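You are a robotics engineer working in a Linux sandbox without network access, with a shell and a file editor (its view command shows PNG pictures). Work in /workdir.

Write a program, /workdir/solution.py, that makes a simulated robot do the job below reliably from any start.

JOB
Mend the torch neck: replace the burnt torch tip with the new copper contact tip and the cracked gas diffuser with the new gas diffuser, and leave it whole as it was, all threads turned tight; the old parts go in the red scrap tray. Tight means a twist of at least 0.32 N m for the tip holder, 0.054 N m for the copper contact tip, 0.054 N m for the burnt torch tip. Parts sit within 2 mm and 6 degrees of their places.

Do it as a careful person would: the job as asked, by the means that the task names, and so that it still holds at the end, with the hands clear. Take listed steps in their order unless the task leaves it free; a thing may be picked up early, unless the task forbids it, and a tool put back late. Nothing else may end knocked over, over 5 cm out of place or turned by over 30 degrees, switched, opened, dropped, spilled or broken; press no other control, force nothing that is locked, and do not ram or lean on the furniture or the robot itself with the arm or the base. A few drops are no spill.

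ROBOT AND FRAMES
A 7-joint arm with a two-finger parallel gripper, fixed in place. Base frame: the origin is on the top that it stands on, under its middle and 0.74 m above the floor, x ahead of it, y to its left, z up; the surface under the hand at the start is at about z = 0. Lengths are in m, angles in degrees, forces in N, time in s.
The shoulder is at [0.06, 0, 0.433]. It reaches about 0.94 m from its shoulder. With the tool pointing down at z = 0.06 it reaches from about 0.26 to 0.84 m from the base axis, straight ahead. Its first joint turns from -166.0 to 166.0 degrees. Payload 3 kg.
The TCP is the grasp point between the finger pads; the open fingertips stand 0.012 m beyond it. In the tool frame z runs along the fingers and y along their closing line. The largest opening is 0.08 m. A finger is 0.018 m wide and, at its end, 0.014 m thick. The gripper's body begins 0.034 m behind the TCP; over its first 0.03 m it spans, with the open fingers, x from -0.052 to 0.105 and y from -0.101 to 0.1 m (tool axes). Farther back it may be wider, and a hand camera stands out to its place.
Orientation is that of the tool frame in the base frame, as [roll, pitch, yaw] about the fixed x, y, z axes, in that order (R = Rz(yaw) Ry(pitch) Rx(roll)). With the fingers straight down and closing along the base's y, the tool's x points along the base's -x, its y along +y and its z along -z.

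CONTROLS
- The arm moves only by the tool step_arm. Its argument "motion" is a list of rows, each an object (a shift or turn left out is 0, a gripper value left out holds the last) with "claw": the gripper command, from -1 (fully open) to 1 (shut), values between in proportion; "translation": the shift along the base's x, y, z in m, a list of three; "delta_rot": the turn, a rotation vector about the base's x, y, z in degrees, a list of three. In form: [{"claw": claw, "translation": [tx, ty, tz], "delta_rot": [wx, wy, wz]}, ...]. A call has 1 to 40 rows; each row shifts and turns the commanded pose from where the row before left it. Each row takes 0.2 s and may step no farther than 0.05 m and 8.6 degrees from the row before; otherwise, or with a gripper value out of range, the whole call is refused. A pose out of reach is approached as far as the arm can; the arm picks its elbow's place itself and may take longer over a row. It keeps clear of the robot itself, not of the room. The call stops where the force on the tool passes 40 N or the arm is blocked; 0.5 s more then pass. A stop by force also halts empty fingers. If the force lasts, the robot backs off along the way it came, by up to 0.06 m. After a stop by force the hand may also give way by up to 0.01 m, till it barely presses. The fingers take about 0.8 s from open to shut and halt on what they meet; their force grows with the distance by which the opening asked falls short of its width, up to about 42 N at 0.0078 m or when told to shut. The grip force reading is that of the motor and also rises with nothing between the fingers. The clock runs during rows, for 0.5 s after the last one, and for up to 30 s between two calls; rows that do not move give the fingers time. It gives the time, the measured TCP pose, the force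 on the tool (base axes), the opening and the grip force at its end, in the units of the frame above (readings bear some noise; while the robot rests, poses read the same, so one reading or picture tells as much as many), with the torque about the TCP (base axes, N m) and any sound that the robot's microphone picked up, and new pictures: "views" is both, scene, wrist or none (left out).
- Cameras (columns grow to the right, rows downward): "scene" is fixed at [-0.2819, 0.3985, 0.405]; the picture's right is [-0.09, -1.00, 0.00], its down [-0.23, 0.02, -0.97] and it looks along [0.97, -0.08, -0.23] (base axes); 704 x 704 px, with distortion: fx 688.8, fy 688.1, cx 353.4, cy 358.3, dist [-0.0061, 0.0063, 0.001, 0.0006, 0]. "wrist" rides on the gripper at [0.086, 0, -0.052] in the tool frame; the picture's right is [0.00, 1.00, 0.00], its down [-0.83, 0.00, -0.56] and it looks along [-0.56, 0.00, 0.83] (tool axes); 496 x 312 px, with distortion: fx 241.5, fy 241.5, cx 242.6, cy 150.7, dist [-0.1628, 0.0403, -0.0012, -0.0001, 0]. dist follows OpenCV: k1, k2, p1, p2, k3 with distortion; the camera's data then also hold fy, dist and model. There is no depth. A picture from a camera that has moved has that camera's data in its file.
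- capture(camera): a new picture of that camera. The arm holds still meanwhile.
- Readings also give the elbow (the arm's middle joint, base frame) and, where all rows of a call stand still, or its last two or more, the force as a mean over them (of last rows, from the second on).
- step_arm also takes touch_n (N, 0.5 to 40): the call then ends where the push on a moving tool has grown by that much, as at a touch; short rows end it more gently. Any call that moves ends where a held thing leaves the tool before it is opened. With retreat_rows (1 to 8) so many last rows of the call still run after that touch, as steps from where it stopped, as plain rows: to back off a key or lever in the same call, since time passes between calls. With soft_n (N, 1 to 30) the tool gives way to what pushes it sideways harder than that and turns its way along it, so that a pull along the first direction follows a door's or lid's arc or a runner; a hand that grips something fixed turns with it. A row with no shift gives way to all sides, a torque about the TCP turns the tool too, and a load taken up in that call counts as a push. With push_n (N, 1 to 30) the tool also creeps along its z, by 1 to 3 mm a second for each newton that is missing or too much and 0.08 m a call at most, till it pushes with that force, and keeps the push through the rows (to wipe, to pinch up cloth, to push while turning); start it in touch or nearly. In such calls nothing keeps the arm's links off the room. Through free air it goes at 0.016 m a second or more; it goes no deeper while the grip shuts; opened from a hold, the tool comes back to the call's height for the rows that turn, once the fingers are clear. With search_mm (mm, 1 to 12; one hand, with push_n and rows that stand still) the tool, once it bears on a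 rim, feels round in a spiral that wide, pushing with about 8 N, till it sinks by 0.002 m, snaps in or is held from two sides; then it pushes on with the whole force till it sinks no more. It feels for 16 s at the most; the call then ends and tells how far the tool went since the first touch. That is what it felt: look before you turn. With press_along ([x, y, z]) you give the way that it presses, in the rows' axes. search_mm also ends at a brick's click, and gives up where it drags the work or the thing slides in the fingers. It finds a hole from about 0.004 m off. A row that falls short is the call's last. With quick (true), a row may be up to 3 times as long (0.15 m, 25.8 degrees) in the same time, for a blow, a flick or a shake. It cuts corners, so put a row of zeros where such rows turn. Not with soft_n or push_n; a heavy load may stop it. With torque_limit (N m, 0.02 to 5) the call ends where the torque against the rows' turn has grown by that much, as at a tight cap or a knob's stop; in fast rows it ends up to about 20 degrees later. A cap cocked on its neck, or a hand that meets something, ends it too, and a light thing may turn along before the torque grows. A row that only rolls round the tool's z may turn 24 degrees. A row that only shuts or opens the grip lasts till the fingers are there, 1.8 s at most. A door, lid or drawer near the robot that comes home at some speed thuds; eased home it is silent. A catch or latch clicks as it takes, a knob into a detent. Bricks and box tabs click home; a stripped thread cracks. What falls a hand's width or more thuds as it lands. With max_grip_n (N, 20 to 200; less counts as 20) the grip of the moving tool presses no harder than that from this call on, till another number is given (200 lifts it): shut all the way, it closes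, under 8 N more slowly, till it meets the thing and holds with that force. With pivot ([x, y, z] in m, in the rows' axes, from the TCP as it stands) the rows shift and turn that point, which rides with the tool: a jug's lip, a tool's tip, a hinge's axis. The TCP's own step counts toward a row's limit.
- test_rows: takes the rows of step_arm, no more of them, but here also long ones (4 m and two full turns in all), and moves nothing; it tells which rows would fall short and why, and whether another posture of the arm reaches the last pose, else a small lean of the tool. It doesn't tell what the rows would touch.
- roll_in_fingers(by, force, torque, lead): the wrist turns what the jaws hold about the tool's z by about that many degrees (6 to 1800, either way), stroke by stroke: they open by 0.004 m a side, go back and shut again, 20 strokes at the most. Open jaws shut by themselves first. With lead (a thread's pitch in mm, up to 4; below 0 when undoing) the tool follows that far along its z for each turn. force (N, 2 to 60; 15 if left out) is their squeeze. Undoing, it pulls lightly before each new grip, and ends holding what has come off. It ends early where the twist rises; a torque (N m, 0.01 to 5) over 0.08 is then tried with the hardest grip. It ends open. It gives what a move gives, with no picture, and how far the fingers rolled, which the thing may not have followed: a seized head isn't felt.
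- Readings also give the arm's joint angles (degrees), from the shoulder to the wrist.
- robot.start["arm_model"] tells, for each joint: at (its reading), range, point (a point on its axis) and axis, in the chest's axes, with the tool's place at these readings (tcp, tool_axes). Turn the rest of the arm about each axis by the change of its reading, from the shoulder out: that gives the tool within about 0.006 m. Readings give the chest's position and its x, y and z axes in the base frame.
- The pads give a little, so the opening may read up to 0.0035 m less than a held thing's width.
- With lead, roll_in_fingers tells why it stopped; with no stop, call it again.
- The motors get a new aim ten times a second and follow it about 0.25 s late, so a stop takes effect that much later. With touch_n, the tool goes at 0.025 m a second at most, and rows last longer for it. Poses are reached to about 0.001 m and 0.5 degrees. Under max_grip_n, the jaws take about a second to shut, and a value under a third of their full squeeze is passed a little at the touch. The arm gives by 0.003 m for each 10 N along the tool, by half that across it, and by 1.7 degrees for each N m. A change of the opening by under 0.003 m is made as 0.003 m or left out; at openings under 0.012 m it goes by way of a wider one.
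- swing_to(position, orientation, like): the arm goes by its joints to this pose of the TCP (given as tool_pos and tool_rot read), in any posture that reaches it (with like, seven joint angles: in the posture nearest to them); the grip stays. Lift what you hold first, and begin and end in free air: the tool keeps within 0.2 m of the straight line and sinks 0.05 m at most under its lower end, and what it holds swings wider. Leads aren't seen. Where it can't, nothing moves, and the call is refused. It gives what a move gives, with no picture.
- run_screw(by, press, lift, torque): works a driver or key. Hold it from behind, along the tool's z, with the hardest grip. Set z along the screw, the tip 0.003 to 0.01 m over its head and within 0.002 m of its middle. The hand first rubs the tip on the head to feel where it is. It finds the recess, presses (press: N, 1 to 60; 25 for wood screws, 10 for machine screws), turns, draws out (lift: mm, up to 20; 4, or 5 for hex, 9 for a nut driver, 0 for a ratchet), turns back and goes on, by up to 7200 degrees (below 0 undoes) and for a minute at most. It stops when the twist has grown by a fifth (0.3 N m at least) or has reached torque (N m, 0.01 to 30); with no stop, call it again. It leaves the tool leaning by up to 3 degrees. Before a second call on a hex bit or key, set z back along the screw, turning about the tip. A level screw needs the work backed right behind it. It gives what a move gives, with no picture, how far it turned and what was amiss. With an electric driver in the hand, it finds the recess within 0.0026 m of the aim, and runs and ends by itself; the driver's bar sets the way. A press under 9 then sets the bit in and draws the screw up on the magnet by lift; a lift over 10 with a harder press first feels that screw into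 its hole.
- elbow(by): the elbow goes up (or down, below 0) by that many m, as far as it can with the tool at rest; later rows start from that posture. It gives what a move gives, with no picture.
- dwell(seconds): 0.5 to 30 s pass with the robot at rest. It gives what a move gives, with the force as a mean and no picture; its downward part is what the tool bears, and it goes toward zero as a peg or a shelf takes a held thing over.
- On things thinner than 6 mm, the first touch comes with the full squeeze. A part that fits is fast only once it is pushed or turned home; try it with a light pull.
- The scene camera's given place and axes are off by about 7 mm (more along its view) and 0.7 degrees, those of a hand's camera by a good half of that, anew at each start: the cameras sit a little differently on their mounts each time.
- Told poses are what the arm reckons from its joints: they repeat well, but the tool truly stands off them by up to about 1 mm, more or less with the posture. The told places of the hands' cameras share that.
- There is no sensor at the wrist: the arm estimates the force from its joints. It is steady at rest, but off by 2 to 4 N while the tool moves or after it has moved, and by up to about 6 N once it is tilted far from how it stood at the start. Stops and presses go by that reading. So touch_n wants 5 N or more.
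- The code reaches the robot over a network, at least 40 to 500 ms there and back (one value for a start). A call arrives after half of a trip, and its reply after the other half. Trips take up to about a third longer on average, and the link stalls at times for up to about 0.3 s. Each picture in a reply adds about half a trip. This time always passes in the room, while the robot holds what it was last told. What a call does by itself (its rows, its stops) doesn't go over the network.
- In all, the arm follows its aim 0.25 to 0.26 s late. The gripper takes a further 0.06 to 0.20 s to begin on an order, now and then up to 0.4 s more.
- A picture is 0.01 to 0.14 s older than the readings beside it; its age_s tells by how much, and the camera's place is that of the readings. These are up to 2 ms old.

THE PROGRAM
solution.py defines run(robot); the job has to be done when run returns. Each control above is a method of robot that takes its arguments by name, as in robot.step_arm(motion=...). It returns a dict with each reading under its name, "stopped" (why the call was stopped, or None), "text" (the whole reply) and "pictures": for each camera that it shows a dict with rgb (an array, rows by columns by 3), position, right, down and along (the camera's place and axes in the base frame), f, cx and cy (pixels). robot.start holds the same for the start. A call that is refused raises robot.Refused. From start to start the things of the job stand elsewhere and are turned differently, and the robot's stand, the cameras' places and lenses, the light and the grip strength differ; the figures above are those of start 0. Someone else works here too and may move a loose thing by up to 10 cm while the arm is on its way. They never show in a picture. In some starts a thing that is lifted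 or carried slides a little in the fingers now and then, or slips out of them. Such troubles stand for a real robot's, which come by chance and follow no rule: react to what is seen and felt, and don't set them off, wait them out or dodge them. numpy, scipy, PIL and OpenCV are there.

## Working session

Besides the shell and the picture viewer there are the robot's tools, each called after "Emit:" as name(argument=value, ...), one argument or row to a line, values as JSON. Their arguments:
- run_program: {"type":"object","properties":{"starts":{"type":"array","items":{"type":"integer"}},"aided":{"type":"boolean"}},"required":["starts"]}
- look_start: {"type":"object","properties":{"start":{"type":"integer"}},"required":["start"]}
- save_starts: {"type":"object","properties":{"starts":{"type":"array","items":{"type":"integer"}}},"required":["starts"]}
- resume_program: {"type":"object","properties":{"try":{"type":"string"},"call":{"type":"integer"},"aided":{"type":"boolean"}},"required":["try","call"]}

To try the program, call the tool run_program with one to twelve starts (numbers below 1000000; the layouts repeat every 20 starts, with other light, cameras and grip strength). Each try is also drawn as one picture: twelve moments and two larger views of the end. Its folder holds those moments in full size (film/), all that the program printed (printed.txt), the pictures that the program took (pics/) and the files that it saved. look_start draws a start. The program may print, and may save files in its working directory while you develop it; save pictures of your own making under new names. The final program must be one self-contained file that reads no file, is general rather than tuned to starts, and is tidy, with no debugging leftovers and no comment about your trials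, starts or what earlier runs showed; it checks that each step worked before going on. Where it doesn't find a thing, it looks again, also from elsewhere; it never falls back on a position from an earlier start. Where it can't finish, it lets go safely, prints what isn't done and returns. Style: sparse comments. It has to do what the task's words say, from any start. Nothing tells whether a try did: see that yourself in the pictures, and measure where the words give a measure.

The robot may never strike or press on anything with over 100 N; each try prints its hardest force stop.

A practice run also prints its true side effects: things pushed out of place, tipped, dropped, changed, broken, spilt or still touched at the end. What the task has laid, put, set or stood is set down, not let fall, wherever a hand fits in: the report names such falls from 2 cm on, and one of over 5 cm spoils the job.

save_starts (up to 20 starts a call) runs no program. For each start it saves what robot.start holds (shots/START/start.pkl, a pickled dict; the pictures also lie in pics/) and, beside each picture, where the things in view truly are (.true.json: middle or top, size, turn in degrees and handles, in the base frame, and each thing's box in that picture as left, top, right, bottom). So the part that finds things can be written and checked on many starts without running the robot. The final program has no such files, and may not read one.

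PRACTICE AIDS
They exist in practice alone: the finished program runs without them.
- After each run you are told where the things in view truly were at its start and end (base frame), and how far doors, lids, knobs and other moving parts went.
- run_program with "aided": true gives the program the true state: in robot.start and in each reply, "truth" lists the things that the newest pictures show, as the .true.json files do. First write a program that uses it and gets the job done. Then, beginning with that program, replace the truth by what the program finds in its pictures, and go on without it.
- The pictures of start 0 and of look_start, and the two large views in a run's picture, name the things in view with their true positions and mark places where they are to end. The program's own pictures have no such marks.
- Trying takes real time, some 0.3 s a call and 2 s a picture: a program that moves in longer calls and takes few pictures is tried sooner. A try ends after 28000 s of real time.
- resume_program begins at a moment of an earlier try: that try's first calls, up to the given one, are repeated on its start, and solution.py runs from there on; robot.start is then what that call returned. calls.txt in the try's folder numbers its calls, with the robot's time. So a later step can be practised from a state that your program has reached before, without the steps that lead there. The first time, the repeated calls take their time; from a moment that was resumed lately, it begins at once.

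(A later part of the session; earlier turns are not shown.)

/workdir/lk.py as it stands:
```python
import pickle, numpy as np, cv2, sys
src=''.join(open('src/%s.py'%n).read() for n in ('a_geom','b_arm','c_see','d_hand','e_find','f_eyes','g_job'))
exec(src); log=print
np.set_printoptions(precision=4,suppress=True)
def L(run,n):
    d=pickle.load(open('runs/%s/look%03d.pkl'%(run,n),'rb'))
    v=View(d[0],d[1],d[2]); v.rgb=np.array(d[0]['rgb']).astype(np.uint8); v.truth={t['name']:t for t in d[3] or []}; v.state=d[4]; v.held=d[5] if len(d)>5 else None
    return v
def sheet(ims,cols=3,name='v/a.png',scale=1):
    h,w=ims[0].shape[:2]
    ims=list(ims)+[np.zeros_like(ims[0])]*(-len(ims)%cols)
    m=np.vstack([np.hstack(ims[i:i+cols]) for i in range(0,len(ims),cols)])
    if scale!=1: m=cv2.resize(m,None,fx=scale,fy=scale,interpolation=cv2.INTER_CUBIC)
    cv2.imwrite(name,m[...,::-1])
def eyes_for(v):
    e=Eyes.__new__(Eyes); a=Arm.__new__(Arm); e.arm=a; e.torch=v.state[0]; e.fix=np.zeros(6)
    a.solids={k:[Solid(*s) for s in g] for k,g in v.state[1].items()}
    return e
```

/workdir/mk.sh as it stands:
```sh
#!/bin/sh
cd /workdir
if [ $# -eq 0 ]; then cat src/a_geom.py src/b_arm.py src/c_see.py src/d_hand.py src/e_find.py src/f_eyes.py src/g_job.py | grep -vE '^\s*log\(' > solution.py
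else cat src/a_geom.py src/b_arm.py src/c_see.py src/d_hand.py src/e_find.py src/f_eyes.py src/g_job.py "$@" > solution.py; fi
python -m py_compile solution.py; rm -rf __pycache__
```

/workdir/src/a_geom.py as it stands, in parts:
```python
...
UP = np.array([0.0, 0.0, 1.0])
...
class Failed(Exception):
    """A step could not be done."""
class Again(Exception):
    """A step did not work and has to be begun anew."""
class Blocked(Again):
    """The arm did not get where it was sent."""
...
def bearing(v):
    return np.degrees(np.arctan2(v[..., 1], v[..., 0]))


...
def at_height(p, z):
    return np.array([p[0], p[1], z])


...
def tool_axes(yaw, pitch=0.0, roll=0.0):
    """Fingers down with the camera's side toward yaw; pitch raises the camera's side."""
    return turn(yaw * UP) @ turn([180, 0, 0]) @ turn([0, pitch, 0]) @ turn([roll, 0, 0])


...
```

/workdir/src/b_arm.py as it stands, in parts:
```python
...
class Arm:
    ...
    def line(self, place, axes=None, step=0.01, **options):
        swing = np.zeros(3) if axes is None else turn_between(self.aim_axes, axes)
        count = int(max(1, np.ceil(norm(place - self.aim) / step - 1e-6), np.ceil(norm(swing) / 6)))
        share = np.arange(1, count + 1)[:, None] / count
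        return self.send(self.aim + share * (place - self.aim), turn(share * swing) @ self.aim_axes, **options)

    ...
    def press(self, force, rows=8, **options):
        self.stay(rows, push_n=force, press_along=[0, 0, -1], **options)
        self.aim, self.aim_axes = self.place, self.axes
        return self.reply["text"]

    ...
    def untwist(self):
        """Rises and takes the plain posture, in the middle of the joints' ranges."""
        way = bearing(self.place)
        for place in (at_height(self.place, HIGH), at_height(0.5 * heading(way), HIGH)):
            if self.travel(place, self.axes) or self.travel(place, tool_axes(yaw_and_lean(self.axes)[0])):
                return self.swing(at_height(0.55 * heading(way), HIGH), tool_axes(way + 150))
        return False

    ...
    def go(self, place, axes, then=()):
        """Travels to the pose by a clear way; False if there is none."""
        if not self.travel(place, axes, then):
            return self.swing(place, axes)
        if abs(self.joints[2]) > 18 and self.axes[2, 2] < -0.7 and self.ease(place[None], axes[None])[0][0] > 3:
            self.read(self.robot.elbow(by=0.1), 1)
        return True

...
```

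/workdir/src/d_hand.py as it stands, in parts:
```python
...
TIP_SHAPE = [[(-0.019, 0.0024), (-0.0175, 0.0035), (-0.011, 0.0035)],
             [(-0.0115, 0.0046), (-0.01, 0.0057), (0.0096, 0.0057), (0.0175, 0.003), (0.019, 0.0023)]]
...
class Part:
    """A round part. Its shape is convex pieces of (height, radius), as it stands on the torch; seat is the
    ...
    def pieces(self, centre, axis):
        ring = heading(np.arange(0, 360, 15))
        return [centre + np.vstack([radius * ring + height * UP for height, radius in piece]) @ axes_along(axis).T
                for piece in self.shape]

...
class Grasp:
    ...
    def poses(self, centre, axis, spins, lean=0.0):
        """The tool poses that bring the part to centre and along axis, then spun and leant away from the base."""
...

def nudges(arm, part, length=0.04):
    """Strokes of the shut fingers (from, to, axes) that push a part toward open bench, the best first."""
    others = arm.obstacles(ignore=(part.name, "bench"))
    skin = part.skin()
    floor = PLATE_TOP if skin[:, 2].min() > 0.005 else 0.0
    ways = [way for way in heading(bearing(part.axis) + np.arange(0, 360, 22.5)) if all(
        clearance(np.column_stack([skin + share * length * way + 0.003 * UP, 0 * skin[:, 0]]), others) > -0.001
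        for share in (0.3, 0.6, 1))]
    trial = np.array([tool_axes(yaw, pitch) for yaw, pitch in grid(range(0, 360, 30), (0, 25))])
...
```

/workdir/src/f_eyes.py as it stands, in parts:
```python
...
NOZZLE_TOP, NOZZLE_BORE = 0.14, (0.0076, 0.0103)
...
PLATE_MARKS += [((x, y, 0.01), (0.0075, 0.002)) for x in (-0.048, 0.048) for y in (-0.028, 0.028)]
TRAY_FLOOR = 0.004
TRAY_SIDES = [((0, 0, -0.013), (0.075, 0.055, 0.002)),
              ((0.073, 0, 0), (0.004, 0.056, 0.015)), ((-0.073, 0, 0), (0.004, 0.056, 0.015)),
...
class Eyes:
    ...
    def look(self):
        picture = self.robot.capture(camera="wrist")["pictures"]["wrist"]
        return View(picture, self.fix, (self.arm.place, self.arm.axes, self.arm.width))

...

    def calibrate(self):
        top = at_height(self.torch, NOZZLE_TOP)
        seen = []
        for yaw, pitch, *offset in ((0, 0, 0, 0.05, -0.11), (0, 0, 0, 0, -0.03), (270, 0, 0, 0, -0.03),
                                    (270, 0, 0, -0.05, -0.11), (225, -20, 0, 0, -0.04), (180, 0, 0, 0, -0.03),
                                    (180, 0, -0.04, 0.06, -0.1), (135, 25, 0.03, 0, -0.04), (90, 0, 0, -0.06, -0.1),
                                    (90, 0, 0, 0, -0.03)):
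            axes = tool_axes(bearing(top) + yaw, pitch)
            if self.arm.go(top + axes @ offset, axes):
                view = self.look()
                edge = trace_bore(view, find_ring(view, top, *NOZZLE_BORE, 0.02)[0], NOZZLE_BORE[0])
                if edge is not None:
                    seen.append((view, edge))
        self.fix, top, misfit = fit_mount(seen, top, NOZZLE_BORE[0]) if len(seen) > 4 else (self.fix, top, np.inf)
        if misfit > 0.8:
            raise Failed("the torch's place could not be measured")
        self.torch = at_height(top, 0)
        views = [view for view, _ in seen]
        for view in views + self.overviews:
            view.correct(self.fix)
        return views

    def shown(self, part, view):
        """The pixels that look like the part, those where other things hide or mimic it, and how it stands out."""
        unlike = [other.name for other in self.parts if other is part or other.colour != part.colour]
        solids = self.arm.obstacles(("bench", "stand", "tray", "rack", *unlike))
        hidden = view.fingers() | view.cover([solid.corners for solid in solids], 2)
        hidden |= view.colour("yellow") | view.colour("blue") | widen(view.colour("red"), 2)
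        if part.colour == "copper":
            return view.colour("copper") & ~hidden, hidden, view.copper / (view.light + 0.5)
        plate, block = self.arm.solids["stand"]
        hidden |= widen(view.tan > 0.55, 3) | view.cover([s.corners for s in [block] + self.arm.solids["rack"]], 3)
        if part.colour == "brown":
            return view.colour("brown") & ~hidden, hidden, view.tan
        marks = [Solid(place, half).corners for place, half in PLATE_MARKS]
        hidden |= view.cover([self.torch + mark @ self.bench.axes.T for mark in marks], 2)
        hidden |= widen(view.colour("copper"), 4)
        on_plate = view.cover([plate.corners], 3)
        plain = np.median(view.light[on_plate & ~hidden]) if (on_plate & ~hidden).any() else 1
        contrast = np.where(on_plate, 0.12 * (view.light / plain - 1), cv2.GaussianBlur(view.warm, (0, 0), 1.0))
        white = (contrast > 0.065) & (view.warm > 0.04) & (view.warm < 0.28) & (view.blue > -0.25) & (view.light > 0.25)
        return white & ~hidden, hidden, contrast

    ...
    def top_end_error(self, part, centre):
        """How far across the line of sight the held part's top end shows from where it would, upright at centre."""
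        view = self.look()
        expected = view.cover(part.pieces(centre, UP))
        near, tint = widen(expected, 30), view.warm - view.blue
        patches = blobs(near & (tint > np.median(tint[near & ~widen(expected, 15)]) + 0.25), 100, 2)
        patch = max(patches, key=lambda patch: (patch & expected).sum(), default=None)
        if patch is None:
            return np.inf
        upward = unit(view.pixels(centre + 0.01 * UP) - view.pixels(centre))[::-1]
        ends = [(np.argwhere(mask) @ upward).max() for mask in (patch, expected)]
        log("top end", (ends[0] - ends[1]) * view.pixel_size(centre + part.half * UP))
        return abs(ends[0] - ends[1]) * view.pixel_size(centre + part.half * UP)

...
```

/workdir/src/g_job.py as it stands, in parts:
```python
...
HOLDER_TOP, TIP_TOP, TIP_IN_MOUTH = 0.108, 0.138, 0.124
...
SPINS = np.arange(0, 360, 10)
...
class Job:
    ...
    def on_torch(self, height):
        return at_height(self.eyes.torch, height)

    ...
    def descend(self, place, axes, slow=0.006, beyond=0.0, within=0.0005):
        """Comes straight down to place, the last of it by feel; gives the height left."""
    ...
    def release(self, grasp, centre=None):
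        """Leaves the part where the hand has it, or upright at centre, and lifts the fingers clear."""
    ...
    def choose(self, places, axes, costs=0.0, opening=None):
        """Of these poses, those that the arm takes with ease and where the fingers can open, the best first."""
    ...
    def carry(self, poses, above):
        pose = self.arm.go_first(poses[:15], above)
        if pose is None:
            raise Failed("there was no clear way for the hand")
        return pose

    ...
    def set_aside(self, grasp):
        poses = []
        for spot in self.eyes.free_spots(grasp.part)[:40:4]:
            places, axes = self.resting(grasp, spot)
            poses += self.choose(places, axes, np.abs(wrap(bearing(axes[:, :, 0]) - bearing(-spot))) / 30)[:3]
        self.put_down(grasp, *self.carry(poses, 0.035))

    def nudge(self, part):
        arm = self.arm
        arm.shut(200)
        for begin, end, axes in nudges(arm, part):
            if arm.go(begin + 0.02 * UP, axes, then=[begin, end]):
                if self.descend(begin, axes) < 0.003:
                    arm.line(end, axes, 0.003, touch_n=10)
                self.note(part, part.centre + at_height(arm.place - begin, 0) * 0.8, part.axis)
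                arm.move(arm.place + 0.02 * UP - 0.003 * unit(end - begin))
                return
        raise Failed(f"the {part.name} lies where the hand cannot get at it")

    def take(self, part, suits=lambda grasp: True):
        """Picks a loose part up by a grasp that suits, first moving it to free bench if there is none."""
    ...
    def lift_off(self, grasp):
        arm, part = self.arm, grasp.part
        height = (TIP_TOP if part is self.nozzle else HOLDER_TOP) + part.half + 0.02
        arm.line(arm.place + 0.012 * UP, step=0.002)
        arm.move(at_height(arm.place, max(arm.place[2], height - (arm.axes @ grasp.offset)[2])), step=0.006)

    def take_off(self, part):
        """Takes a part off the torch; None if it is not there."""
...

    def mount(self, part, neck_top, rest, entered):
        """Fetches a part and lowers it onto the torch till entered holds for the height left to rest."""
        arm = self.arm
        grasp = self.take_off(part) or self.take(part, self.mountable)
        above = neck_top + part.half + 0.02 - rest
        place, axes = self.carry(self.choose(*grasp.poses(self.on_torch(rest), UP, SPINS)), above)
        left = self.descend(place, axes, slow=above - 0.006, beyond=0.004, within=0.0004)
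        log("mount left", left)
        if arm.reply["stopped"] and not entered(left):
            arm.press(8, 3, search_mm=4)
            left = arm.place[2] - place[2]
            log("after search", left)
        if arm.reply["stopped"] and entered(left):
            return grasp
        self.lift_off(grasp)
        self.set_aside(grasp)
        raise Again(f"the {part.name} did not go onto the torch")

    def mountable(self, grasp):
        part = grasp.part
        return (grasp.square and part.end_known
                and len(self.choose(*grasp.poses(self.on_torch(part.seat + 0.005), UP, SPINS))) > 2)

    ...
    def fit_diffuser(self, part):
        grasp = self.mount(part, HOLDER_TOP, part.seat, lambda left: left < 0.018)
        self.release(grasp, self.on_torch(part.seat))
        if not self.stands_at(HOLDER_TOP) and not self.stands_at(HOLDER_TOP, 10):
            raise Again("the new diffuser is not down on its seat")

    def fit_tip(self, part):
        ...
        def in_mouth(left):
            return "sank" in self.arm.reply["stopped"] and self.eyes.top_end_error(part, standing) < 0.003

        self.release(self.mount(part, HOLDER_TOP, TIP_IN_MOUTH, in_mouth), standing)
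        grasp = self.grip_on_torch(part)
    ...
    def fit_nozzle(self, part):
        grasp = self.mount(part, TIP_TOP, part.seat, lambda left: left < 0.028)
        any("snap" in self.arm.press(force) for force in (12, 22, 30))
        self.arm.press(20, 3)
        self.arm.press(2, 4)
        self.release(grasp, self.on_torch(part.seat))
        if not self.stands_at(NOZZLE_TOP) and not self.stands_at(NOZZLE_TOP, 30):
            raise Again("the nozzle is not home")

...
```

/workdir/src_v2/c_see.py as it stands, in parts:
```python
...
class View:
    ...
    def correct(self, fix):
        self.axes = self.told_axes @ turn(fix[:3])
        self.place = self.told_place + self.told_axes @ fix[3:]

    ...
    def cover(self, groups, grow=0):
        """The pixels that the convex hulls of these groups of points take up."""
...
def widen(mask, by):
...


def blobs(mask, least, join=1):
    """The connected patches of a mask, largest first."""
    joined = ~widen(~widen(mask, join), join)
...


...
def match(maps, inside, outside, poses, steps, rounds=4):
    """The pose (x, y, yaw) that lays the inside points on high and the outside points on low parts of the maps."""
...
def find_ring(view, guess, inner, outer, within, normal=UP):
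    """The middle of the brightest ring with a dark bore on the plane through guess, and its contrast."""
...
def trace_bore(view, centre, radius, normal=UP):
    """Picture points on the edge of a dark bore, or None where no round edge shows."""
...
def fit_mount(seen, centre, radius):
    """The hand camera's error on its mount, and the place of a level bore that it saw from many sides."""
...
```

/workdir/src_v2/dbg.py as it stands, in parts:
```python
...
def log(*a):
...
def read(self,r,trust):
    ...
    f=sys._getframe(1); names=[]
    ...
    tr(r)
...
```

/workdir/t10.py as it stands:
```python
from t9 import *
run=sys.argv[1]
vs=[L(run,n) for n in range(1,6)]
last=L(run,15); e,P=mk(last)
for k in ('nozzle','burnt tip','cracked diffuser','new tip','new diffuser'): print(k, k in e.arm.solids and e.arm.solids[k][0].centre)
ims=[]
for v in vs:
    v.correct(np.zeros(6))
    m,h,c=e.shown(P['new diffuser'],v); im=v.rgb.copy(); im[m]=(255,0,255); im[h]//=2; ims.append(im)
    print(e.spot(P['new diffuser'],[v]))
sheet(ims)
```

View /workdir/v/a.png

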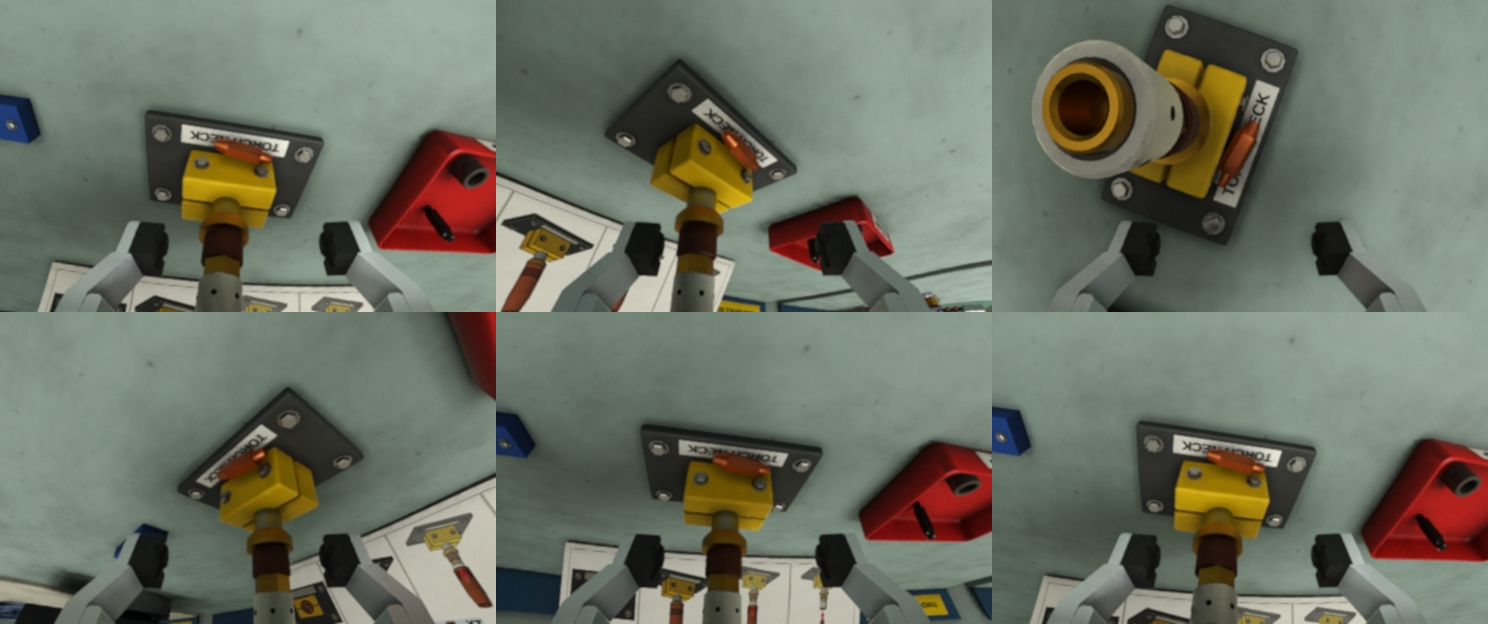

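```bash
cd /workdir && python - <<'EOF'
p='src/g_job.py'; s=open(p).read()
s=s.replace("arm.line(end, axes, 0.003, touch_n=10)","arm.line(end, axes, 0.003, touch_n=15)")
s=s.replace('raise Failed("there was no clear way for the hand")','raise Blocked("there was no clear way for the hand")')
open(p,'w').write(s)
p='src/d_hand.py'; s=open(p).read()
s=s.replace("def nudges(arm, part, length=0.04):","def nudges(arm, part, length=0.05):")
open(p,'w').write(s)
p='src/f_eyes.py'; s=open(p).read()
a=s.index("    def calibrate("); b=s.index("    def shown(")
s=s[:a]+'''    def calibrate(self):
        """Looks at the nozzle's bore from all sides, which gives its place and the camera's error at once."""
        top = at_height(self.torch, NOZZLE_TOP)
        for further in (0, 30, -30):
            seen = []
            for yaw, pitch, *offset in ROUND_THE_TOP:
                axes = tool_axes(bearing(top) + yaw + further, pitch)
                if self.arm.go(top + axes @ offset, axes):
                    view = self.look()
                    edge = trace_bore(view, find_ring(view, top, *NOZZLE_BORE, 0.02)[0], NOZZLE_BORE[0])
                    if edge is not None:
                        seen.append((view, edge))
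            fix, middle, misfit = fit_mount(seen, top, NOZZLE_BORE[0]) if len(seen) > 5 else (None, None, np.inf)
            log("calibrated", len(seen), misfit)
            if misfit < 0.8:
                self.fix, self.torch = fix, at_height(middle, 0)
                views = [view for view, _ in seen]
                for view in views + self.overviews:
                    view.correct(fix)
                return views
            self.arm.untwist()
        raise Failed("the torch's place could not be measured")

'''+s[b:]
s=s.replace('''TRAY_FLOOR = 0.004
''','''ROUND_THE_TOP = [(0, 0, 0, 0.05, -0.11), (0, 0, 0, 0, -0.03), (270, 0, 0, 0, -0.03), (270, 0, 0, -0.05, -0.11),
                 (225, -20, 0, 0, -0.04), (180, 0, 0, 0, -0.03), (180, 0, -0.04, 0.06, -0.1),
                 (135, 25, 0.03, 0, -0.04), (90, 0, 0, -0.06, -0.1), (90, 0, 0, 0, -0.03)]
TRAY_FLOOR = 0.004
''')
open(p,'w').write(s)
EOF
cat > sm.sh <<'EOF'
#!/usr/bin/env python3
# very compact summary of run logs
import sys,re
for d in sys.argv[1:]:
    o=[]; last=None; looks=0
    for l in open(d+'/log.txt'):
        l=l.strip(); w=l.split()
        if l.startswith('look'): looks+=1
        if l.startswith('====='): o.append('\n '+w[1][:8] if w[1].startswith('fit_d') else '#'+w[1][:8])
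        elif l.startswith('calibrated'): o.append('cal %s %.2f'%(w[1],float(w[2])))
        elif re.match('DROPPED|AGAIN|INJECT',l): o.append('**'+l)
        elif re.match('mount left|after search|felt|top end',l): o.append('%s %.1f'%(w[0][0],1000*float(w[-1])))
        elif l.startswith('in tray'): o.append('tray %.2f'%float(w[-1]))
        elif l.startswith('> measure'): o.append('meas%s%s/%d'%('' if ' True [' in l else '-NO','?' if 'end False' in l else '',looks))
        elif l.startswith('> still'): o.append('st '+('None' if 'None' in l else '%.1f'%(1000*sum(float(x)**2 for x in re.findall(r'-?[\d.]+(?:e-?\d+)?',l.split('[')[1].split(']')[0]))**.5)))
        elif 'inhand err' in l:
            e=[float(x) for x in re.findall(r'-?[\d.]+',l.split('err')[1])]
            if max(map(abs,e))>2.6 and (last is None or max(abs(a-b) for a,b in zip(e,last))>2): o.append('SLIDE %s %s'%(w[1],e))
            last=e
        if l.startswith(('> ','=====','in tray','.')) and not 'look_at' in l: looks=0
        if l.startswith('.'):
            m=re.search(r'rolled: (-?\d+)',l)
            if m: o.append(m.group(1)+('T' if 'torque asked' in l else ''))
            for k in ('thud','crack','passed its','blocked','nudge>shut','swing','untwist'):
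                if k in l: o.append('!'+k+w[0])
    print(d.split('/')[-1],' '.join(o))
EOF
./sm.sh runs/020_start13 runs/020_start18; ./mk.sh src/dbg.py
```

```text
020_start13 #remove_n #scrap -900 -580 tray 0.84 #scrap tray 1.06 #tighten_ 31T 
 fit_diff meas/3 st 0.5 SLIDE DIF [-1.8, 0.8, 12.9] m 13.8 a 13.4 **AGAIN the new diffuser did not go onto the torch meas/3 st 0.5 m 20.3 a 0.2 f 1.1 #fit_tip meas/4 st 0.5 m -0.1 a -0.1 t 0.7 900 525T 2T f 1.2 #fit_nozz meas/3 st 0.1 m 7.2 f 0.9
020_start18 #remove_n #scrap -900 -550 tray 0.88 #scrap tray 1.04 #tighten_ 31T 
 fit_diff meas/3 st 0.5 m 0.3 f 0.5 #fit_tip meas?/6 !nudge>shut.143 meas?/3 !nudge>shut.159 meas?/3 !nudge>shut.179 meas?/3 st 1.2 meas?/3 st 1.3 meas/3 st 0.5 m -1.0 a -1.0 t -0.4 900 536T 2T f 0.7 #fit_nozz meas/3 st 0.5 m 12.7 f 0.3
```

Emit:
run_program(
  starts=[6,16,19,27,29,30,31,34],
  aided=true,
)

```text
start 6: the program ran to its end; ended at 842 s after 253 calls; force stops 0; side effects: none; picture: runs/021_start6/film.png
truly, at the start (base frame, m): new gas diffuser middle [0.516, 0.095, 0.01], turned 15.0 degrees; copper contact tip middle [0.651, 0.225, 0.006], turned -120.0 degrees; copper torch nozzle middle [0.566, 0.283, 0.101], turned -135.0 degrees; scrap top [0.707, 0.438, 0.004], turned -135.0 degrees
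truly, at the end (base frame, m): copper contact tip middle [0.566, 0.283, 0.119], turned 157.0 degrees; copper torch nozzle middle [0.567, 0.284, 0.101], turned -41.0 degrees; burnt torch tip middle [0.704, 0.407, 0.023], turned -46.0 degrees; cracked gas diffuser middle [0.668, 0.444, 0.014], turned -135.0 degrees; scrap top [0.708, 0.439, 0.004], turned -135.0 degrees; red scrap tray middle [0.708, 0.439, 0.015], turned -135.0 degrees; torch leaflet middle [0.696, 0.021, 0.133], turned -143.0 degrees
The new diffuser slipped from the fingers.
The torch neck is mended.

start 16: the program ran to its end; ended at 858 s after 297 calls; force stops 0; side effects: none; picture: runs/021_start16/film.png
truly, at the start (base frame, m): copper contact tip middle [0.249, 0.279, 0.006], turned -1.0 degrees; copper torch nozzle middle [0.2, 0.6, 0.101], turned -90.0 degrees; scrap top [0.19, 0.81, 0.004], turned -90.0 degrees
truly, at the end (base frame, m): neck insulator middle [0.2, 0.6, 0.07], turned -90.0 degrees; new gas diffuser middle [0.2, 0.6, 0.097], turned -95.0 degrees; tip holder middle [0.2, 0.6, 0.093], turned -90.0 degrees; copper contact tip middle [0.019, 0.661, 0.006], turned -159.0 degrees; copper torch nozzle middle [0.022, 0.519, 0.039], turned 1.0 degrees; burnt torch tip middle [0.167, 0.75, 0.01], turned 127.0 degrees; cracked gas diffuser middle [0.158, 0.784, 0.014], turned -111.0 degrees; scrap top [0.189, 0.803, 0.004], turned -90.0 degrees; red scrap tray middle [0.189, 0.803, 0.015], turned -90.0 degrees; torch leaflet middle [0.376, 0.705, 0.133], turned -95.0 degrees
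Trying again: the new tip did not go onto the torch.
Trying again: the new tip did not go onto the torch.
Trying again: the new tip did not go onto the torch.
Trying again: the new tip did not go onto the torch.
Trying again: the new tip did not go onto the torch.
Stopping: it did not work with the new tip in 5 tries.
Not done: screw the new tip in; press the nozzle back on.

start 19: the program ran to its end; ended at 701 s after 227 calls; force stops 0; side effects: none; picture: runs/021_start19/film.png
truly, at the start (base frame, m): new gas diffuser middle [0.65, 0.196, 0.01], turned -126.0 degrees; copper contact tip middle [0.599, 0.12, 0.006], turned -46.0 degrees; copper torch nozzle middle [0.5, 0.05, 0.101], turned 0.0 degrees; burnt torch tip middle [0.5, 0.05, 0.119], turned 0.0 degrees; scrap top [0.29, 0.04, 0.004], turned 0.0 degrees; red scrap tray middle [0.29, 0.04, 0.015], turned 0.0 degrees
truly, at the end (base frame, m): copper contact tip middle [0.5, 0.05, 0.119], turned -73.0 degrees; copper torch nozzle middle [0.501, 0.05, 0.101], turned 51.0 degrees; burnt torch tip middle [0.317, 0.06, 0.023], turned 120.0 degrees; cracked gas diffuser middle [0.335, 0.04, 0.014], turned 50.0 degrees; scrap top [0.29, 0.04, 0.004], turned 0.0 degrees; red scrap tray middle [0.29, 0.04, 0.015], turned 0.0 degrees; torch leaflet middle [0.518, 0.353, 0.133], turned -6.0 degrees
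The torch neck is mended.

start 27: the program ran to its end; ended at 653 s after 218 calls; force stops 0; side effects: none; picture: runs/021_start27/film.png
truly, at the start (base frame, m): new gas diffuser middle [0.746, 0.221, 0.01], turned 9.0 degrees; copper contact tip middle [0.44, 0.229, 0.006], turned 36.0 degrees; copper torch nozzle middle [0.6, 0.15, 0.101], turned 0.0 degrees; scrap top [0.39, 0.14, 0.004], turned 0.0 degrees; red scrap tray middle [0.39, 0.14, 0.015], turned 0.0 degrees
truly, at the end (base frame, m): copper contact tip middle [0.6, 0.15, 0.119], turned -79.0 degrees; copper torch nozzle middle [0.601, 0.15, 0.101], turned 50.0 degrees; burnt torch tip middle [0.365, 0.121, 0.023], turned 120.0 degrees; cracked gas diffuser middle [0.414, 0.161, 0.014], turned -12.0 degrees; scrap top [0.39, 0.14, 0.004], turned 0.0 degrees; red scrap tray middle [0.39, 0.14, 0.015], turned 0.0 degrees; torch leaflet middle [0.706, 0.408, 0.133], turned 7.0 degrees
The torch neck is mended.

start 29: the program ran to its end; ended at 678 s after 224 calls; force stops 0; side effects: none; picture: runs/021_start29/film.png
truly, at the start (base frame, m): new gas diffuser middle [0.582, 0.573, 0.01], turned -89.0 degrees; copper contact tip middle [0.27, 0.589, 0.006], turned 176.0 degrees; copper torch nozzle middle [0.353, 0.495, 0.101], turned 45.0 degrees; burnt torch tip middle [0.353, 0.495, 0.119], turned 45.0 degrees; scrap top [0.212, 0.339, 0.004], turned 45.0 degrees; red scrap tray middle [0.212, 0.339, 0.015], turned 45.0 degrees
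truly, at the end (base frame, m): copper contact tip middle [0.353, 0.495, 0.119], turned -32.0 degrees; copper torch nozzle middle [0.354, 0.496, 0.101], turned 134.0 degrees; burnt torch tip middle [0.209, 0.309, 0.023], turned -55.0 degrees; cracked gas diffuser middle [0.215, 0.372, 0.014], turned 75.0 degrees; scrap top [0.212, 0.339, 0.004], turned 45.0 degrees; red scrap tray middle [0.212, 0.339, 0.015], turned 45.0 degrees; torch leaflet middle [0.058, 0.601, 0.133], turned 52.0 degrees
The torch neck is mended.

start 30: the program ran to its end; ended at 694 s after 231 calls; force stops 0; side effects: none; picture: runs/021_start30/film.png
truly, at the start (base frame, m): new gas diffuser middle [0.734, 0.131, 0.01], turned -143.0 degrees; copper contact tip middle [0.593, -0.122, 0.006], turned 114.0 degrees; copper torch nozzle middle [0.6, 0.05, 0.101], turned 0.0 degrees; scrap top [0.39, 0.04, 0.004], turned 0.0 degrees; torch leaflet middle [0.605, 0.317, 0.133], turned -17.0 degrees; red scrap tray middle [0.39, 0.04, 0.015], turned 0.0 degrees
truly, at the end (base frame, m): copper contact tip middle [0.6, 0.05, 0.119], turned -88.0 degrees; copper torch nozzle middle [0.601, 0.05, 0.101], turned 91.0 degrees; burnt torch tip middle [0.362, 0.02, 0.023], turned 121.0 degrees; cracked gas diffuser middle [0.413, 0.06, 0.014], turned -10.0 degrees; scrap top [0.39, 0.04, 0.004], turned 0.0 degrees; torch leaflet middle [0.605, 0.317, 0.133], turned -17.0 degrees; red scrap tray middle [0.39, 0.04, 0.015], turned 0.0 degrees
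The torch neck is mended.

start 31: the program ran to its end; ended at 699 s after 208 calls; force stops 0; side effects: none; picture: runs/021_start31/film.png
truly, at the start (base frame, m): new gas diffuser middle [0.755, 0.092, 0.01], turned -40.0 degrees; copper contact tip middle [0.487, -0.133, 0.006], turned 117.0 degrees; copper torch nozzle middle [0.55, 0.05, 0.101], turned 0.0 degrees; scrap top [0.34, 0.04, 0.004], turned 0.0 degrees
truly, at the end (base frame, m): copper contact tip middle [0.55, 0.05, 0.119], turned -90.0 degrees; copper torch nozzle middle [0.551, 0.05, 0.101], turned 60.0 degrees; burnt torch tip middle [0.316, 0.02, 0.023], turned 101.0 degrees; cracked gas diffuser middle [0.366, 0.061, 0.014], turned -9.0 degrees; scrap top [0.34, 0.04, 0.004], turned 0.0 degrees; red scrap tray middle [0.34, 0.04, 0.015], turned 0.0 degrees; torch leaflet middle [0.577, 0.339, 0.133], turned 1.0 degrees
The torch neck is mended.

start 34: the program ran to its end; ended at 654 s after 208 calls; force stops 0; side effects: none; picture: runs/021_start34/film.png
truly, at the start (base frame, m): new gas diffuser middle [0.832, 0.058, 0.01], turned -178.0 degrees; copper contact tip middle [0.624, 0.127, 0.006], turned -74.0 degrees; copper torch nozzle middle [0.55, 0.05, 0.101], turned 0.0 degrees; scrap top [0.34, 0.04, 0.004], turned 0.0 degrees
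truly, at the end (base frame, m): copper contact tip middle [0.55, 0.05, 0.119], turned -73.0 degrees; copper torch nozzle middle [0.551, 0.05, 0.101], turned 51.0 degrees; burnt torch tip middle [0.316, 0.02, 0.023], turned 122.0 degrees; cracked gas diffuser middle [0.366, 0.061, 0.014], turned -10.0 degrees; scrap top [0.34, 0.04, 0.004], turned 0.0 degrees; red scrap tray middle [0.34, 0.04, 0.015], turned 0.0 degrees; torch leaflet middle [0.64, 0.324, 0.133], turned 9.0 degrees
The torch neck is mended.
```

```bash
cd /workdir && ./sm.sh runs/021_start*; grep -n -B16 -m1 "AGAIN" runs/021_start16/log.txt | cut -c1-260
```

```text
021_start16 cal 10 0.22 #remove_n #scrap -900 -570 tray 0.96 #scrap tray 1.02 #tighten_ 12T 
 fit_diff meas/3 st 0.5 m 0.1 f 0.2 #fit_tip meas/3 st 0.3 !untwist.152 !swing.153 !untwist.153 m 0.5 a 0.4 t 12.1 **AGAIN the new tip did not go onto the torch meas/3 st 0.4 m 0.5 a 0.5 t 12.0 **AGAIN the new tip did not go onto the torch meas/3 st 0.2 m -0.1 a -0.1 t 12.0 **AGAIN the new tip did not go onto the torch meas/3 st 0.6 m 2.3 a 2.3 t 12.3 **AGAIN the new tip did not go onto the torch meas/3 st 1.0 m 0.4 a 0.3 t 12.0 **AGAIN the new tip did not go onto the torch
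021_start19 cal 10 0.25 #remove_n #scrap -900 -630 tray 0.93 #scrap tray 1.04 #tighten_ 31T 
 fit_diff meas/5 st 1.3 m 20.6 a 0.9 f 0.5 #fit_tip meas/3 st 0.1 m -0.6 a -0.5 t -0.4 900 535T 2T f 0.7 #fit_nozz meas/3 st 0.2 m 7.1 f 0.3
021_start27 !swing.9 cal 10 0.27 #remove_n #scrap -900 -620 tray 0.93 #scrap tray 1.03 #tighten_ 31T 
 fit_diff meas/3 st 1.4 m 19.7 a -0.3 f 0.5 #fit_tip meas/3 st 0.4 m 1.2 a 1.2 t 0.4 900 685T 2T f 0.9 #fit_nozz meas/3 st 0.8 m 7.1 f 0.9
021_start29 cal 10 0.26 #remove_n #scrap -900 -620 tray 0.84 #scrap tray 1.01 #tighten_ 1T 
 fit_diff meas/4 st 0.8 m 0.1 f 0.8 #fit_tip meas/3 st 0.3 m 1.4 a 1.4 t 0.4 900 536T 30T f 0.9 #fit_nozz meas/3 st 0.3 m 12.6 f 0.7
021_start30 !swing.10 cal 10 0.28 #remove_n #scrap -900 -620 tray 0.85 #scrap tray 1.01 #tighten_ 12T 
 fit_diff meas/7 st 0.9 m 1.5 f 0.0 #fit_tip meas/3 st 0.5 m 0.4 a 0.4 t -0.4 900 527T 22T f 0.1 #fit_nozz meas/3 st 0.2 m 7.6 f 0.2
021_start31 cal 9 0.17 #remove_n #scrap -900 -610 tray 0.66 tray 0.85 #scrap tray 1.02 #tighten_ 11T 
 fit_diff meas/3 st 0.4 m -0.0 f 0.6 #fit_tip meas/3 st 0.1 m 0.9 a 0.9 t 0.0 900 544T 2T f 0.7 #fit_nozz meas/3 st 0.6 m 13.5 f 0.3
021_start34 cal 10 0.24 #remove_n #scrap -900 -630 tray 0.91 #scrap tray 1.00 #tighten_ 12T 
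 fit_diff meas/3 st 0.8 m 18.8 a -0.7 f 0.6 #fit_tip meas/3 st 0.2 m -0.1 a -0.1 t -0.7 900 535T 2T f 0.7 #fit_nozz meas/3 st 0.2 m 12.8 f 0.5
021_start6 cal 10 0.27 #remove_n #scrap -900 -570 tray 0.91 #scrap tray 1.05 #tighten_ 1T 
 fit_diff meas/3 st 0.7 SLIDE DIF [-1.5, -0.2, 31.5] **DROPPED new diffuser meas/4 st 0.4 m 0.0 f 0.3 #fit_tip meas/3 st 0.8 meas/3 st 0.8 m 0.5 a 0.5 t 0.3 900 541T 1T f 0.5 #fit_nozz meas/3 st 0.4 m 15.3 f 0.2
242-  look 27 [94, 75, 4, 65, -71, 110, -36]
243-top end 0.0121
244-  .161 fit_tip>mount>lift_off t 489.9 [0.1915, 0.6033, 0.1365] [21, -90, 138] F [1.0, -3.2, -5.4] w 0.0103
245-     TRUE TIP [0.2, 0.6, 0.136] yaw 150.0 tilt 0 inhand err [-0.6 -0.   1.1]
246-  .162 it_tip>mount>lift_off>move t 491.4 [0.191, 0.6029, 0.1464] [23, -90, 136] F [0.8, -2.3, -5.9] w 0.0103
247-     TRUE TIP [0.2, 0.6, 0.146] yaw 150.0 tilt 0 inhand err [-0.5 -0.6  1.4]
248-  .163 e>carry>go_first>go>travel t 499.7 [0.0188, 0.6614, 0.0488] [-180, 0, -111] F [0.5, 0.0, -0.7] w 0.0103
249-     TRUE TIP [0.019, 0.662, 0.04] yaw -22.0 tilt 90 inhand err [-0.7  0.   0.8]
250-  .164 et_aside>carry>go_first>go t 501.4 [0.0182, 0.6607, 0.0485] [-180, 0, -111] F [1.0, -0.5, -1.6] w 0.0103 out of reach, approached as far as the arm can: row 1
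251-  .165 set_aside>put_down>descend t 503.4 [0.0194, 0.6599, 0.0252] [180, 0, -111] F [0.0, -0.1, -0.6] w 0.0103
252-     TRUE TIP [0.02, 0.661, 0.017] yaw -24.0 tilt 90 inhand err [-1.2 -0.2  0.2]
253-  .166 set_aside>put_down>descend t 507.5 [0.0195, 0.6603, 0.0145] [180, 0, -111] F [0.6, -1.0, 0.7] w 0.0103 stopped in row 15: TOUCH
254-     TRUE TIP [0.02, 0.661, 0.006] yaw -23.0 tilt 90 inhand err [-0.8 -0.2  0.5]
255-  .167 own>release>let_go>open_to t 509.1 [0.0194, 0.6603, 0.0144] [180, 0, -111] F [0.6, -0.8, -0.1] w 0.0251
256-     TRUE TIP [0.019, 0.662, 0.006] yaw 159.0 tilt 90
257-  .168 t_down>release>let_go>move t 510.6 [0.0194, 0.6601, 0.0396] [180, 0, -111] F [-0.5, -1.2, -2.9] w 0.0251
258:AGAIN the new tip did not go onto the torch
```

```bash
cd /workdir && python - <<'EOF'
from lk import *
import glob,re
ims=[]
for run in ('021_start16','021_start19','021_start27','021_start29','021_start6','020_start13'):
    t=open('runs/%s/log.txt'%run).read()
    n=int(re.findall(r'look (\d+) \[[^\n]*\ntop end',t)[0]); v=L(run,n); im=v.rgb.copy()
    p=Part("new tip", "copper", TIP_SHAPE, 0.119, 0.007); c=at_height(v.state[0],.124)
    m=v.cover(p.pieces(c,UP)); im[m&~(cv2.erode(m.astype(np.uint8),np.ones((3,3)))>0)]=(0,255,0); ims.append(im)
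sheet(ims)
EOF
```

```text
(no output)
```

View /workdir/v/a.png

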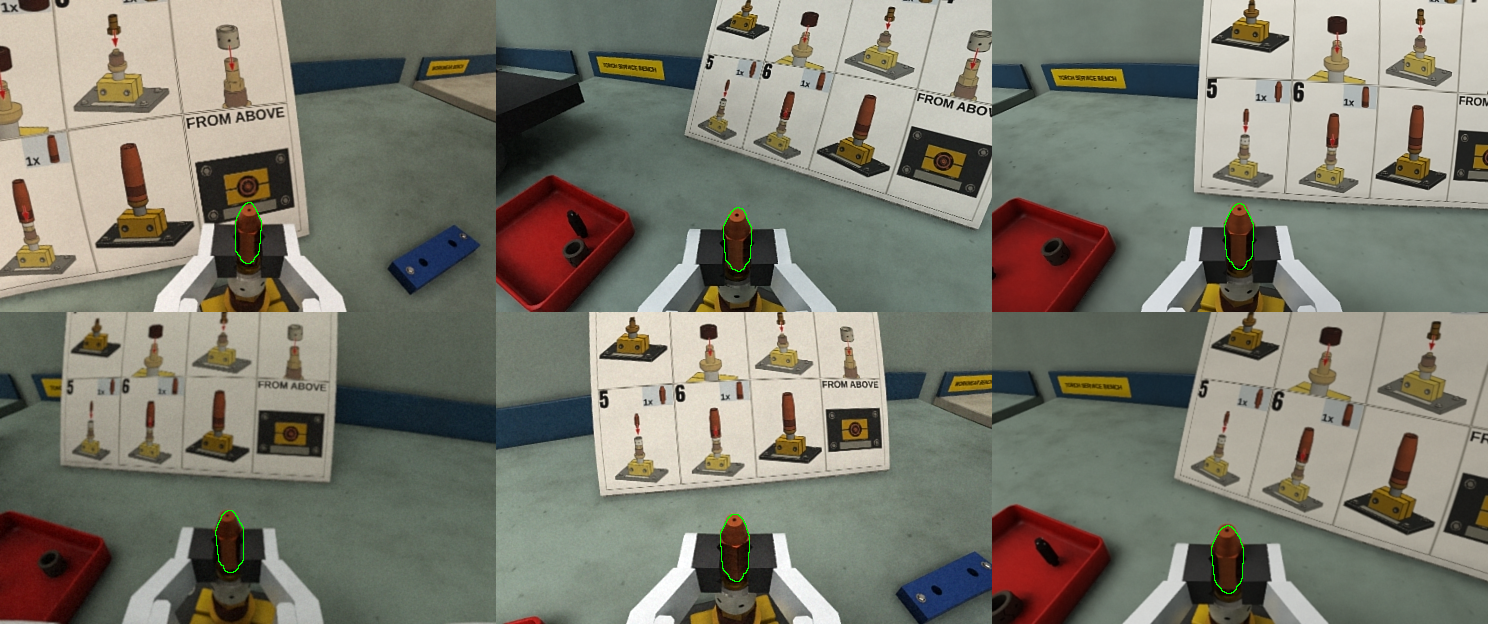

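```bash
cd /workdir && grep -h "mount>press" runs/02[01]_start*/log.txt | sed -E 's/.*(fit_[a-z]+|t_diffuser|_diffuser)>mount>press.* w [0-9.]+/\1/' | cut -c1-220 | sed -E 's/0\.0+/./g' | sort | awk '{k=$0; gsub(/\[[^]]*\]/,"",k); c[k]++; ex[k]=$0} END{for(k in c) print c[k], ex[k]}'; grep -h "mount>press" runs/020_start13/log.txt | head -1 | cut -c90-; grep -B12 -A8 DROPPED runs/021_start6/log.txt | cut -c1-200
```

```text
15 fit_tip the tool went since the first touch: [.2, .4, .] stopped in row 3: it sank and bears again, or is held from two sides
6 _diffuser the tool went since the first touch: [.6, -.1, .] stopped in row 3: it sank and bears again, or is held from two sides
.1, 0.8] w 0.0192 the tool went since the first touch: [-0.0005, -0.0007, -0.0001] stopped in row 3: it sank and bears again, or is held from two sides
  look 21 [-13, 42, 14, 138, -31, -7, -32]
 > measure new diffuser True [0.516  0.0948 0.0095] [0. 0. 1.] end True 17.6s
  .107 mount>take>hover>open_to t 359.9 [0.5218, 0.1046, 0.058] [-180, 15, -120] F [-1.9, 0.8, -0.7] w 0.0348
  .108 mount>take>hover>go>travel t 364.7 [0.517, 0.0947, 0.0451] [-180, 0, 150] F [-1.6, 0.6, 1.1] w 0.0348
 > hover new diffuser off [ 0.    -0.     0.004] along [ 0.  0. -1.] open 0.035 6.0s
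  look 22 [18, 39, -3, 136, 18, 6, 28]
 > still_there [-0.0003  0.0006  0.    ] 1.7s
  .110 ount>take>close_on>descend t 367.8 [0.5158, 0.0949, 0.0191] [-180, 0, 150] F [-1.1, 1.0, 0.3] w 0.0348
  .111 ount>take>close_on>descend t 370.0 [0.5153, 0.095, 0.014] [-180, 0, 150] F [-1.7, 1.0, 0.3] w 0.0348
  .112 r>mount>take>close_on>shut t 372.3 [0.5154, 0.095, 0.0141] [-180, 0, 150] F [-1.7, 0.7, -0.1] w 0.0196
  .113 t_diffuser>mount>take>move t 374.4 [0.5149, 0.095, 0.0455] [-180, 0, 150] F [-2.5, 0.7, 0.1] w 0.0 stopped in row 4: the held thing left the tool
     TRUE DIF [0.516, 0.094, 0.01] yaw 15.0 tilt 0 inhand err [-1.5 -0.2 31.5]
DROPPED new diffuser
  .115 clear_hand t 386.1 [0.515, 0.0952, 0.0859] [180, 0, 150] F [-0.9, 0.6, -0.6] w 0.0
  .116 >mount>take>locate>open_to t 388.1 [0.515, 0.0951, 0.0855] [-180, 0, 150] F [-1.1, 0.4, -0.5] w 0.0703
  .117 look_at>go_first>go>travel t 390.4 [0.4933, 0.1126, 0.2117] [-180, -15, 140] F [-1.6, 2.0, -0.4] w 0.0703
     TRUE tip holder [0.566, 0.283, 0.093] yaw -135.0 tilt 0
  look 23 [18, 11, -6, 140, 20, 40, 36]
  .119 look_at>go_first>go>travel t 394.4 [0.5344, 0.0783, 0.0528] [-180, 0, 140] F [-1.5, 0.5, 0.7] w 0.0703
  look 24 [18, 39, -5, 133, 21, 9, 33]
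  .121 look_at>go_first>go>travel t 400.4 [0.5328, 0.1202, 0.0465] [180, -15, -120] F [-1.1, 0.4, -0.2] w 0.0703
```

```bash
cd /workdir && python - <<'EOF'
p='src/g_job.py'; s=open(p).read()
a=s.index("    def mount("); b=s.index("    def mountable(")
s=s[:a]+'''    def mount(self, part, neck_top, rest, sure, entered):
        """Fetches a part and lowers it onto the torch. It is on if it stops less than sure above rest, or else if
        it is felt in and entered holds for the height left."""
        arm = self.arm
        grasp = self.take_off(part) or self.take(part, self.mountable)
        above = neck_top + part.half + 0.02 - rest
        place, axes = self.carry(self.choose(*grasp.poses(self.on_torch(rest), UP, SPINS)), above)
        left = self.descend(place, axes, slow=above - 0.004, beyond=0.004, within=0.0004)
        log("mount left", left)
        if arm.reply["stopped"]:
            if left < sure or "sank" in arm.press(8, 3, search_mm=4) and entered(arm.place[2] - place[2]):
                log("after search", arm.place[2] - place[2])
                return grasp
        self.lift_off(grasp)
        self.set_aside(grasp)
        raise Again(f"the {part.name} did not go onto the torch")

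'''+s[b:]
s=s.replace("self.mount(part, HOLDER_TOP, part.seat, lambda left: left < 0.018)","self.mount(part, HOLDER_TOP, part.seat, 0.004, lambda left: left < 0.017)")
s=s.replace('''            return "sank" in self.arm.reply["stopped"] and self.eyes.top_end_error(part, standing) < 0.003

        self.release(self.mount(part, HOLDER_TOP, TIP_IN_MOUTH, in_mouth), standing)''','''            return abs(left) < 0.002 or self.eyes.top_end_error(part, standing) < 0.003

        self.release(self.mount(part, HOLDER_TOP, TIP_IN_MOUTH, -np.inf, in_mouth), standing)''')
s=s.replace("self.mount(part, TIP_TOP, part.seat, lambda left: left < 0.028)","self.mount(part, TIP_TOP, part.seat, 0.028, lambda left: left < 0.036)")
open(p,'w').write(s)
p='src/f_eyes.py'; s=open(p).read()
s=s.replace('''        patches = blobs(near & (tint > np.median(tint[near & ~widen(expected, 15)]) + 0.25), 100, 2)
''','''        coppery = (tint > np.median(tint[near & ~widen(expected, 15)]) + 0.25) & (view.blue > -1.6 * view.warm)
        patches = blobs(near & coppery, 100, 2)
''')
open(p,'w').write(s)
EOF
python - <<'EOF'
from lk import *
import glob,re
log=lambda *a:None
for run in sorted(glob.glob('runs/02[01]_*')):
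    t=open(run+'/log.txt').read(); o=[]
    for n in re.findall(r'look (\d+) \[[^\n]*\ntop end',t):
        v=L(run[5:],int(n)); e=eyes_for(v); e.look=lambda:v
        p=Part("new tip", "copper", TIP_SHAPE, 0.119, 0.007); o.append(round(1000*e.top_end_error(p,at_height(v.state[0],.124)),1))
    print(run,o,end='; ')
t=open('runs/021_start30/log.txt').read()
print(); print('\n'.join(l[:170] for l in t.split('===== fit_diffuser')[1].split('hover')[0].split('\n') if not l.startswith('  .')))
EOF
```

```text
top end 0.0007055550284681364
runs/020_start13 [np.float64(0.7)]; runs/020_start16 []; top end -0.0003834361571534532
runs/020_start18 [np.float64(0.4)]; runs/020_start19 []; runs/020_start6 []; top end 0.00036290152618531136
runs/020_start8 [np.float64(0.4)]; top end 0.0022229556261621633
top end 0.0012533589585757704
top end 0.0012451268484784115
top end 0.0012464995500730753
top end 0.0013278506659999184
runs/021_start16 [np.float64(2.2), np.float64(1.3), np.float64(1.2), np.float64(1.2), np.float64(1.3)]; top end -0.0003622116887689115
runs/021_start19 [np.float64(0.4)]; top end 0.0003652400411268355
runs/021_start27 [np.float64(0.4)]; top end 0.0004116488105009713
runs/021_start29 [np.float64(0.4)]; top end -0.00040098923015988896
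runs/021_start30 [np.float64(0.4)]; top end 0.0
runs/021_start31 [np.float64(0.0)]; top end -0.0007138918286963222
runs/021_start34 [np.float64(0.7)]; top end 0.00034296504697746714
runs/021_start6 [np.float64(0.3)]; 

     TRUE neck insulator [0.6, 0.05, 0.07] yaw 0.0 tilt 0
     TRUE tip holder [0.6, 0.05, 0.093] yaw 0.0 tilt 0
  look 19 [-20, 44, 6, 114, 4, 36, -158]
  look 20 [-23, 33, 25, 152, 69, 1, -171]
  look 21 [14, 39, -13, 135, 15, 38, -12]
  look 22 [24, 41, -7, 125, 18, 30, 1]
  look 23 [8, 55, -14, 95, 15, 47, -13]
  look 24 [14, 68, -11, 68, 25, 57, 33]
  look 25 [13, 60, -2, 84, 2, 36, -49]
 > measure new diffuser True [0.7331 0.1302 0.0095] [0. 0. 1.] end True 44.7s
```

```bash
cd /workdir && sed -i 's/^vs=.*/vs=[L(run,n) for n in map(int,sys.argv[2:])]/' t10.py && python t10.py 021_start30 2 3 4 19 20 21
```

```text
nozzle [ 0.4597 -0.1705  0.0386]
burnt tip False
cracked diffuser [0.5991 0.0493 0.0965]
new tip [ 0.5938 -0.1115  0.0123]
new diffuser [ 0.5937 -0.1233  0.01  ]
[array([ 0.5945, -0.1215,  0.01  ])]
[array([0.7351, 0.1291, 0.01  ]), array([ 0.597 , -0.1201,  0.01  ])]
[array([0.737 , 0.1294, 0.01  ]), array([ 0.5927, -0.122 ,  0.01  ])]
[array([ 0.3997, -0.0233,  0.01  ]), array([ 0.6173, -0.0027,  0.01  ])]
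[]
[array([0.475 , 0.1248, 0.01  ])]
```

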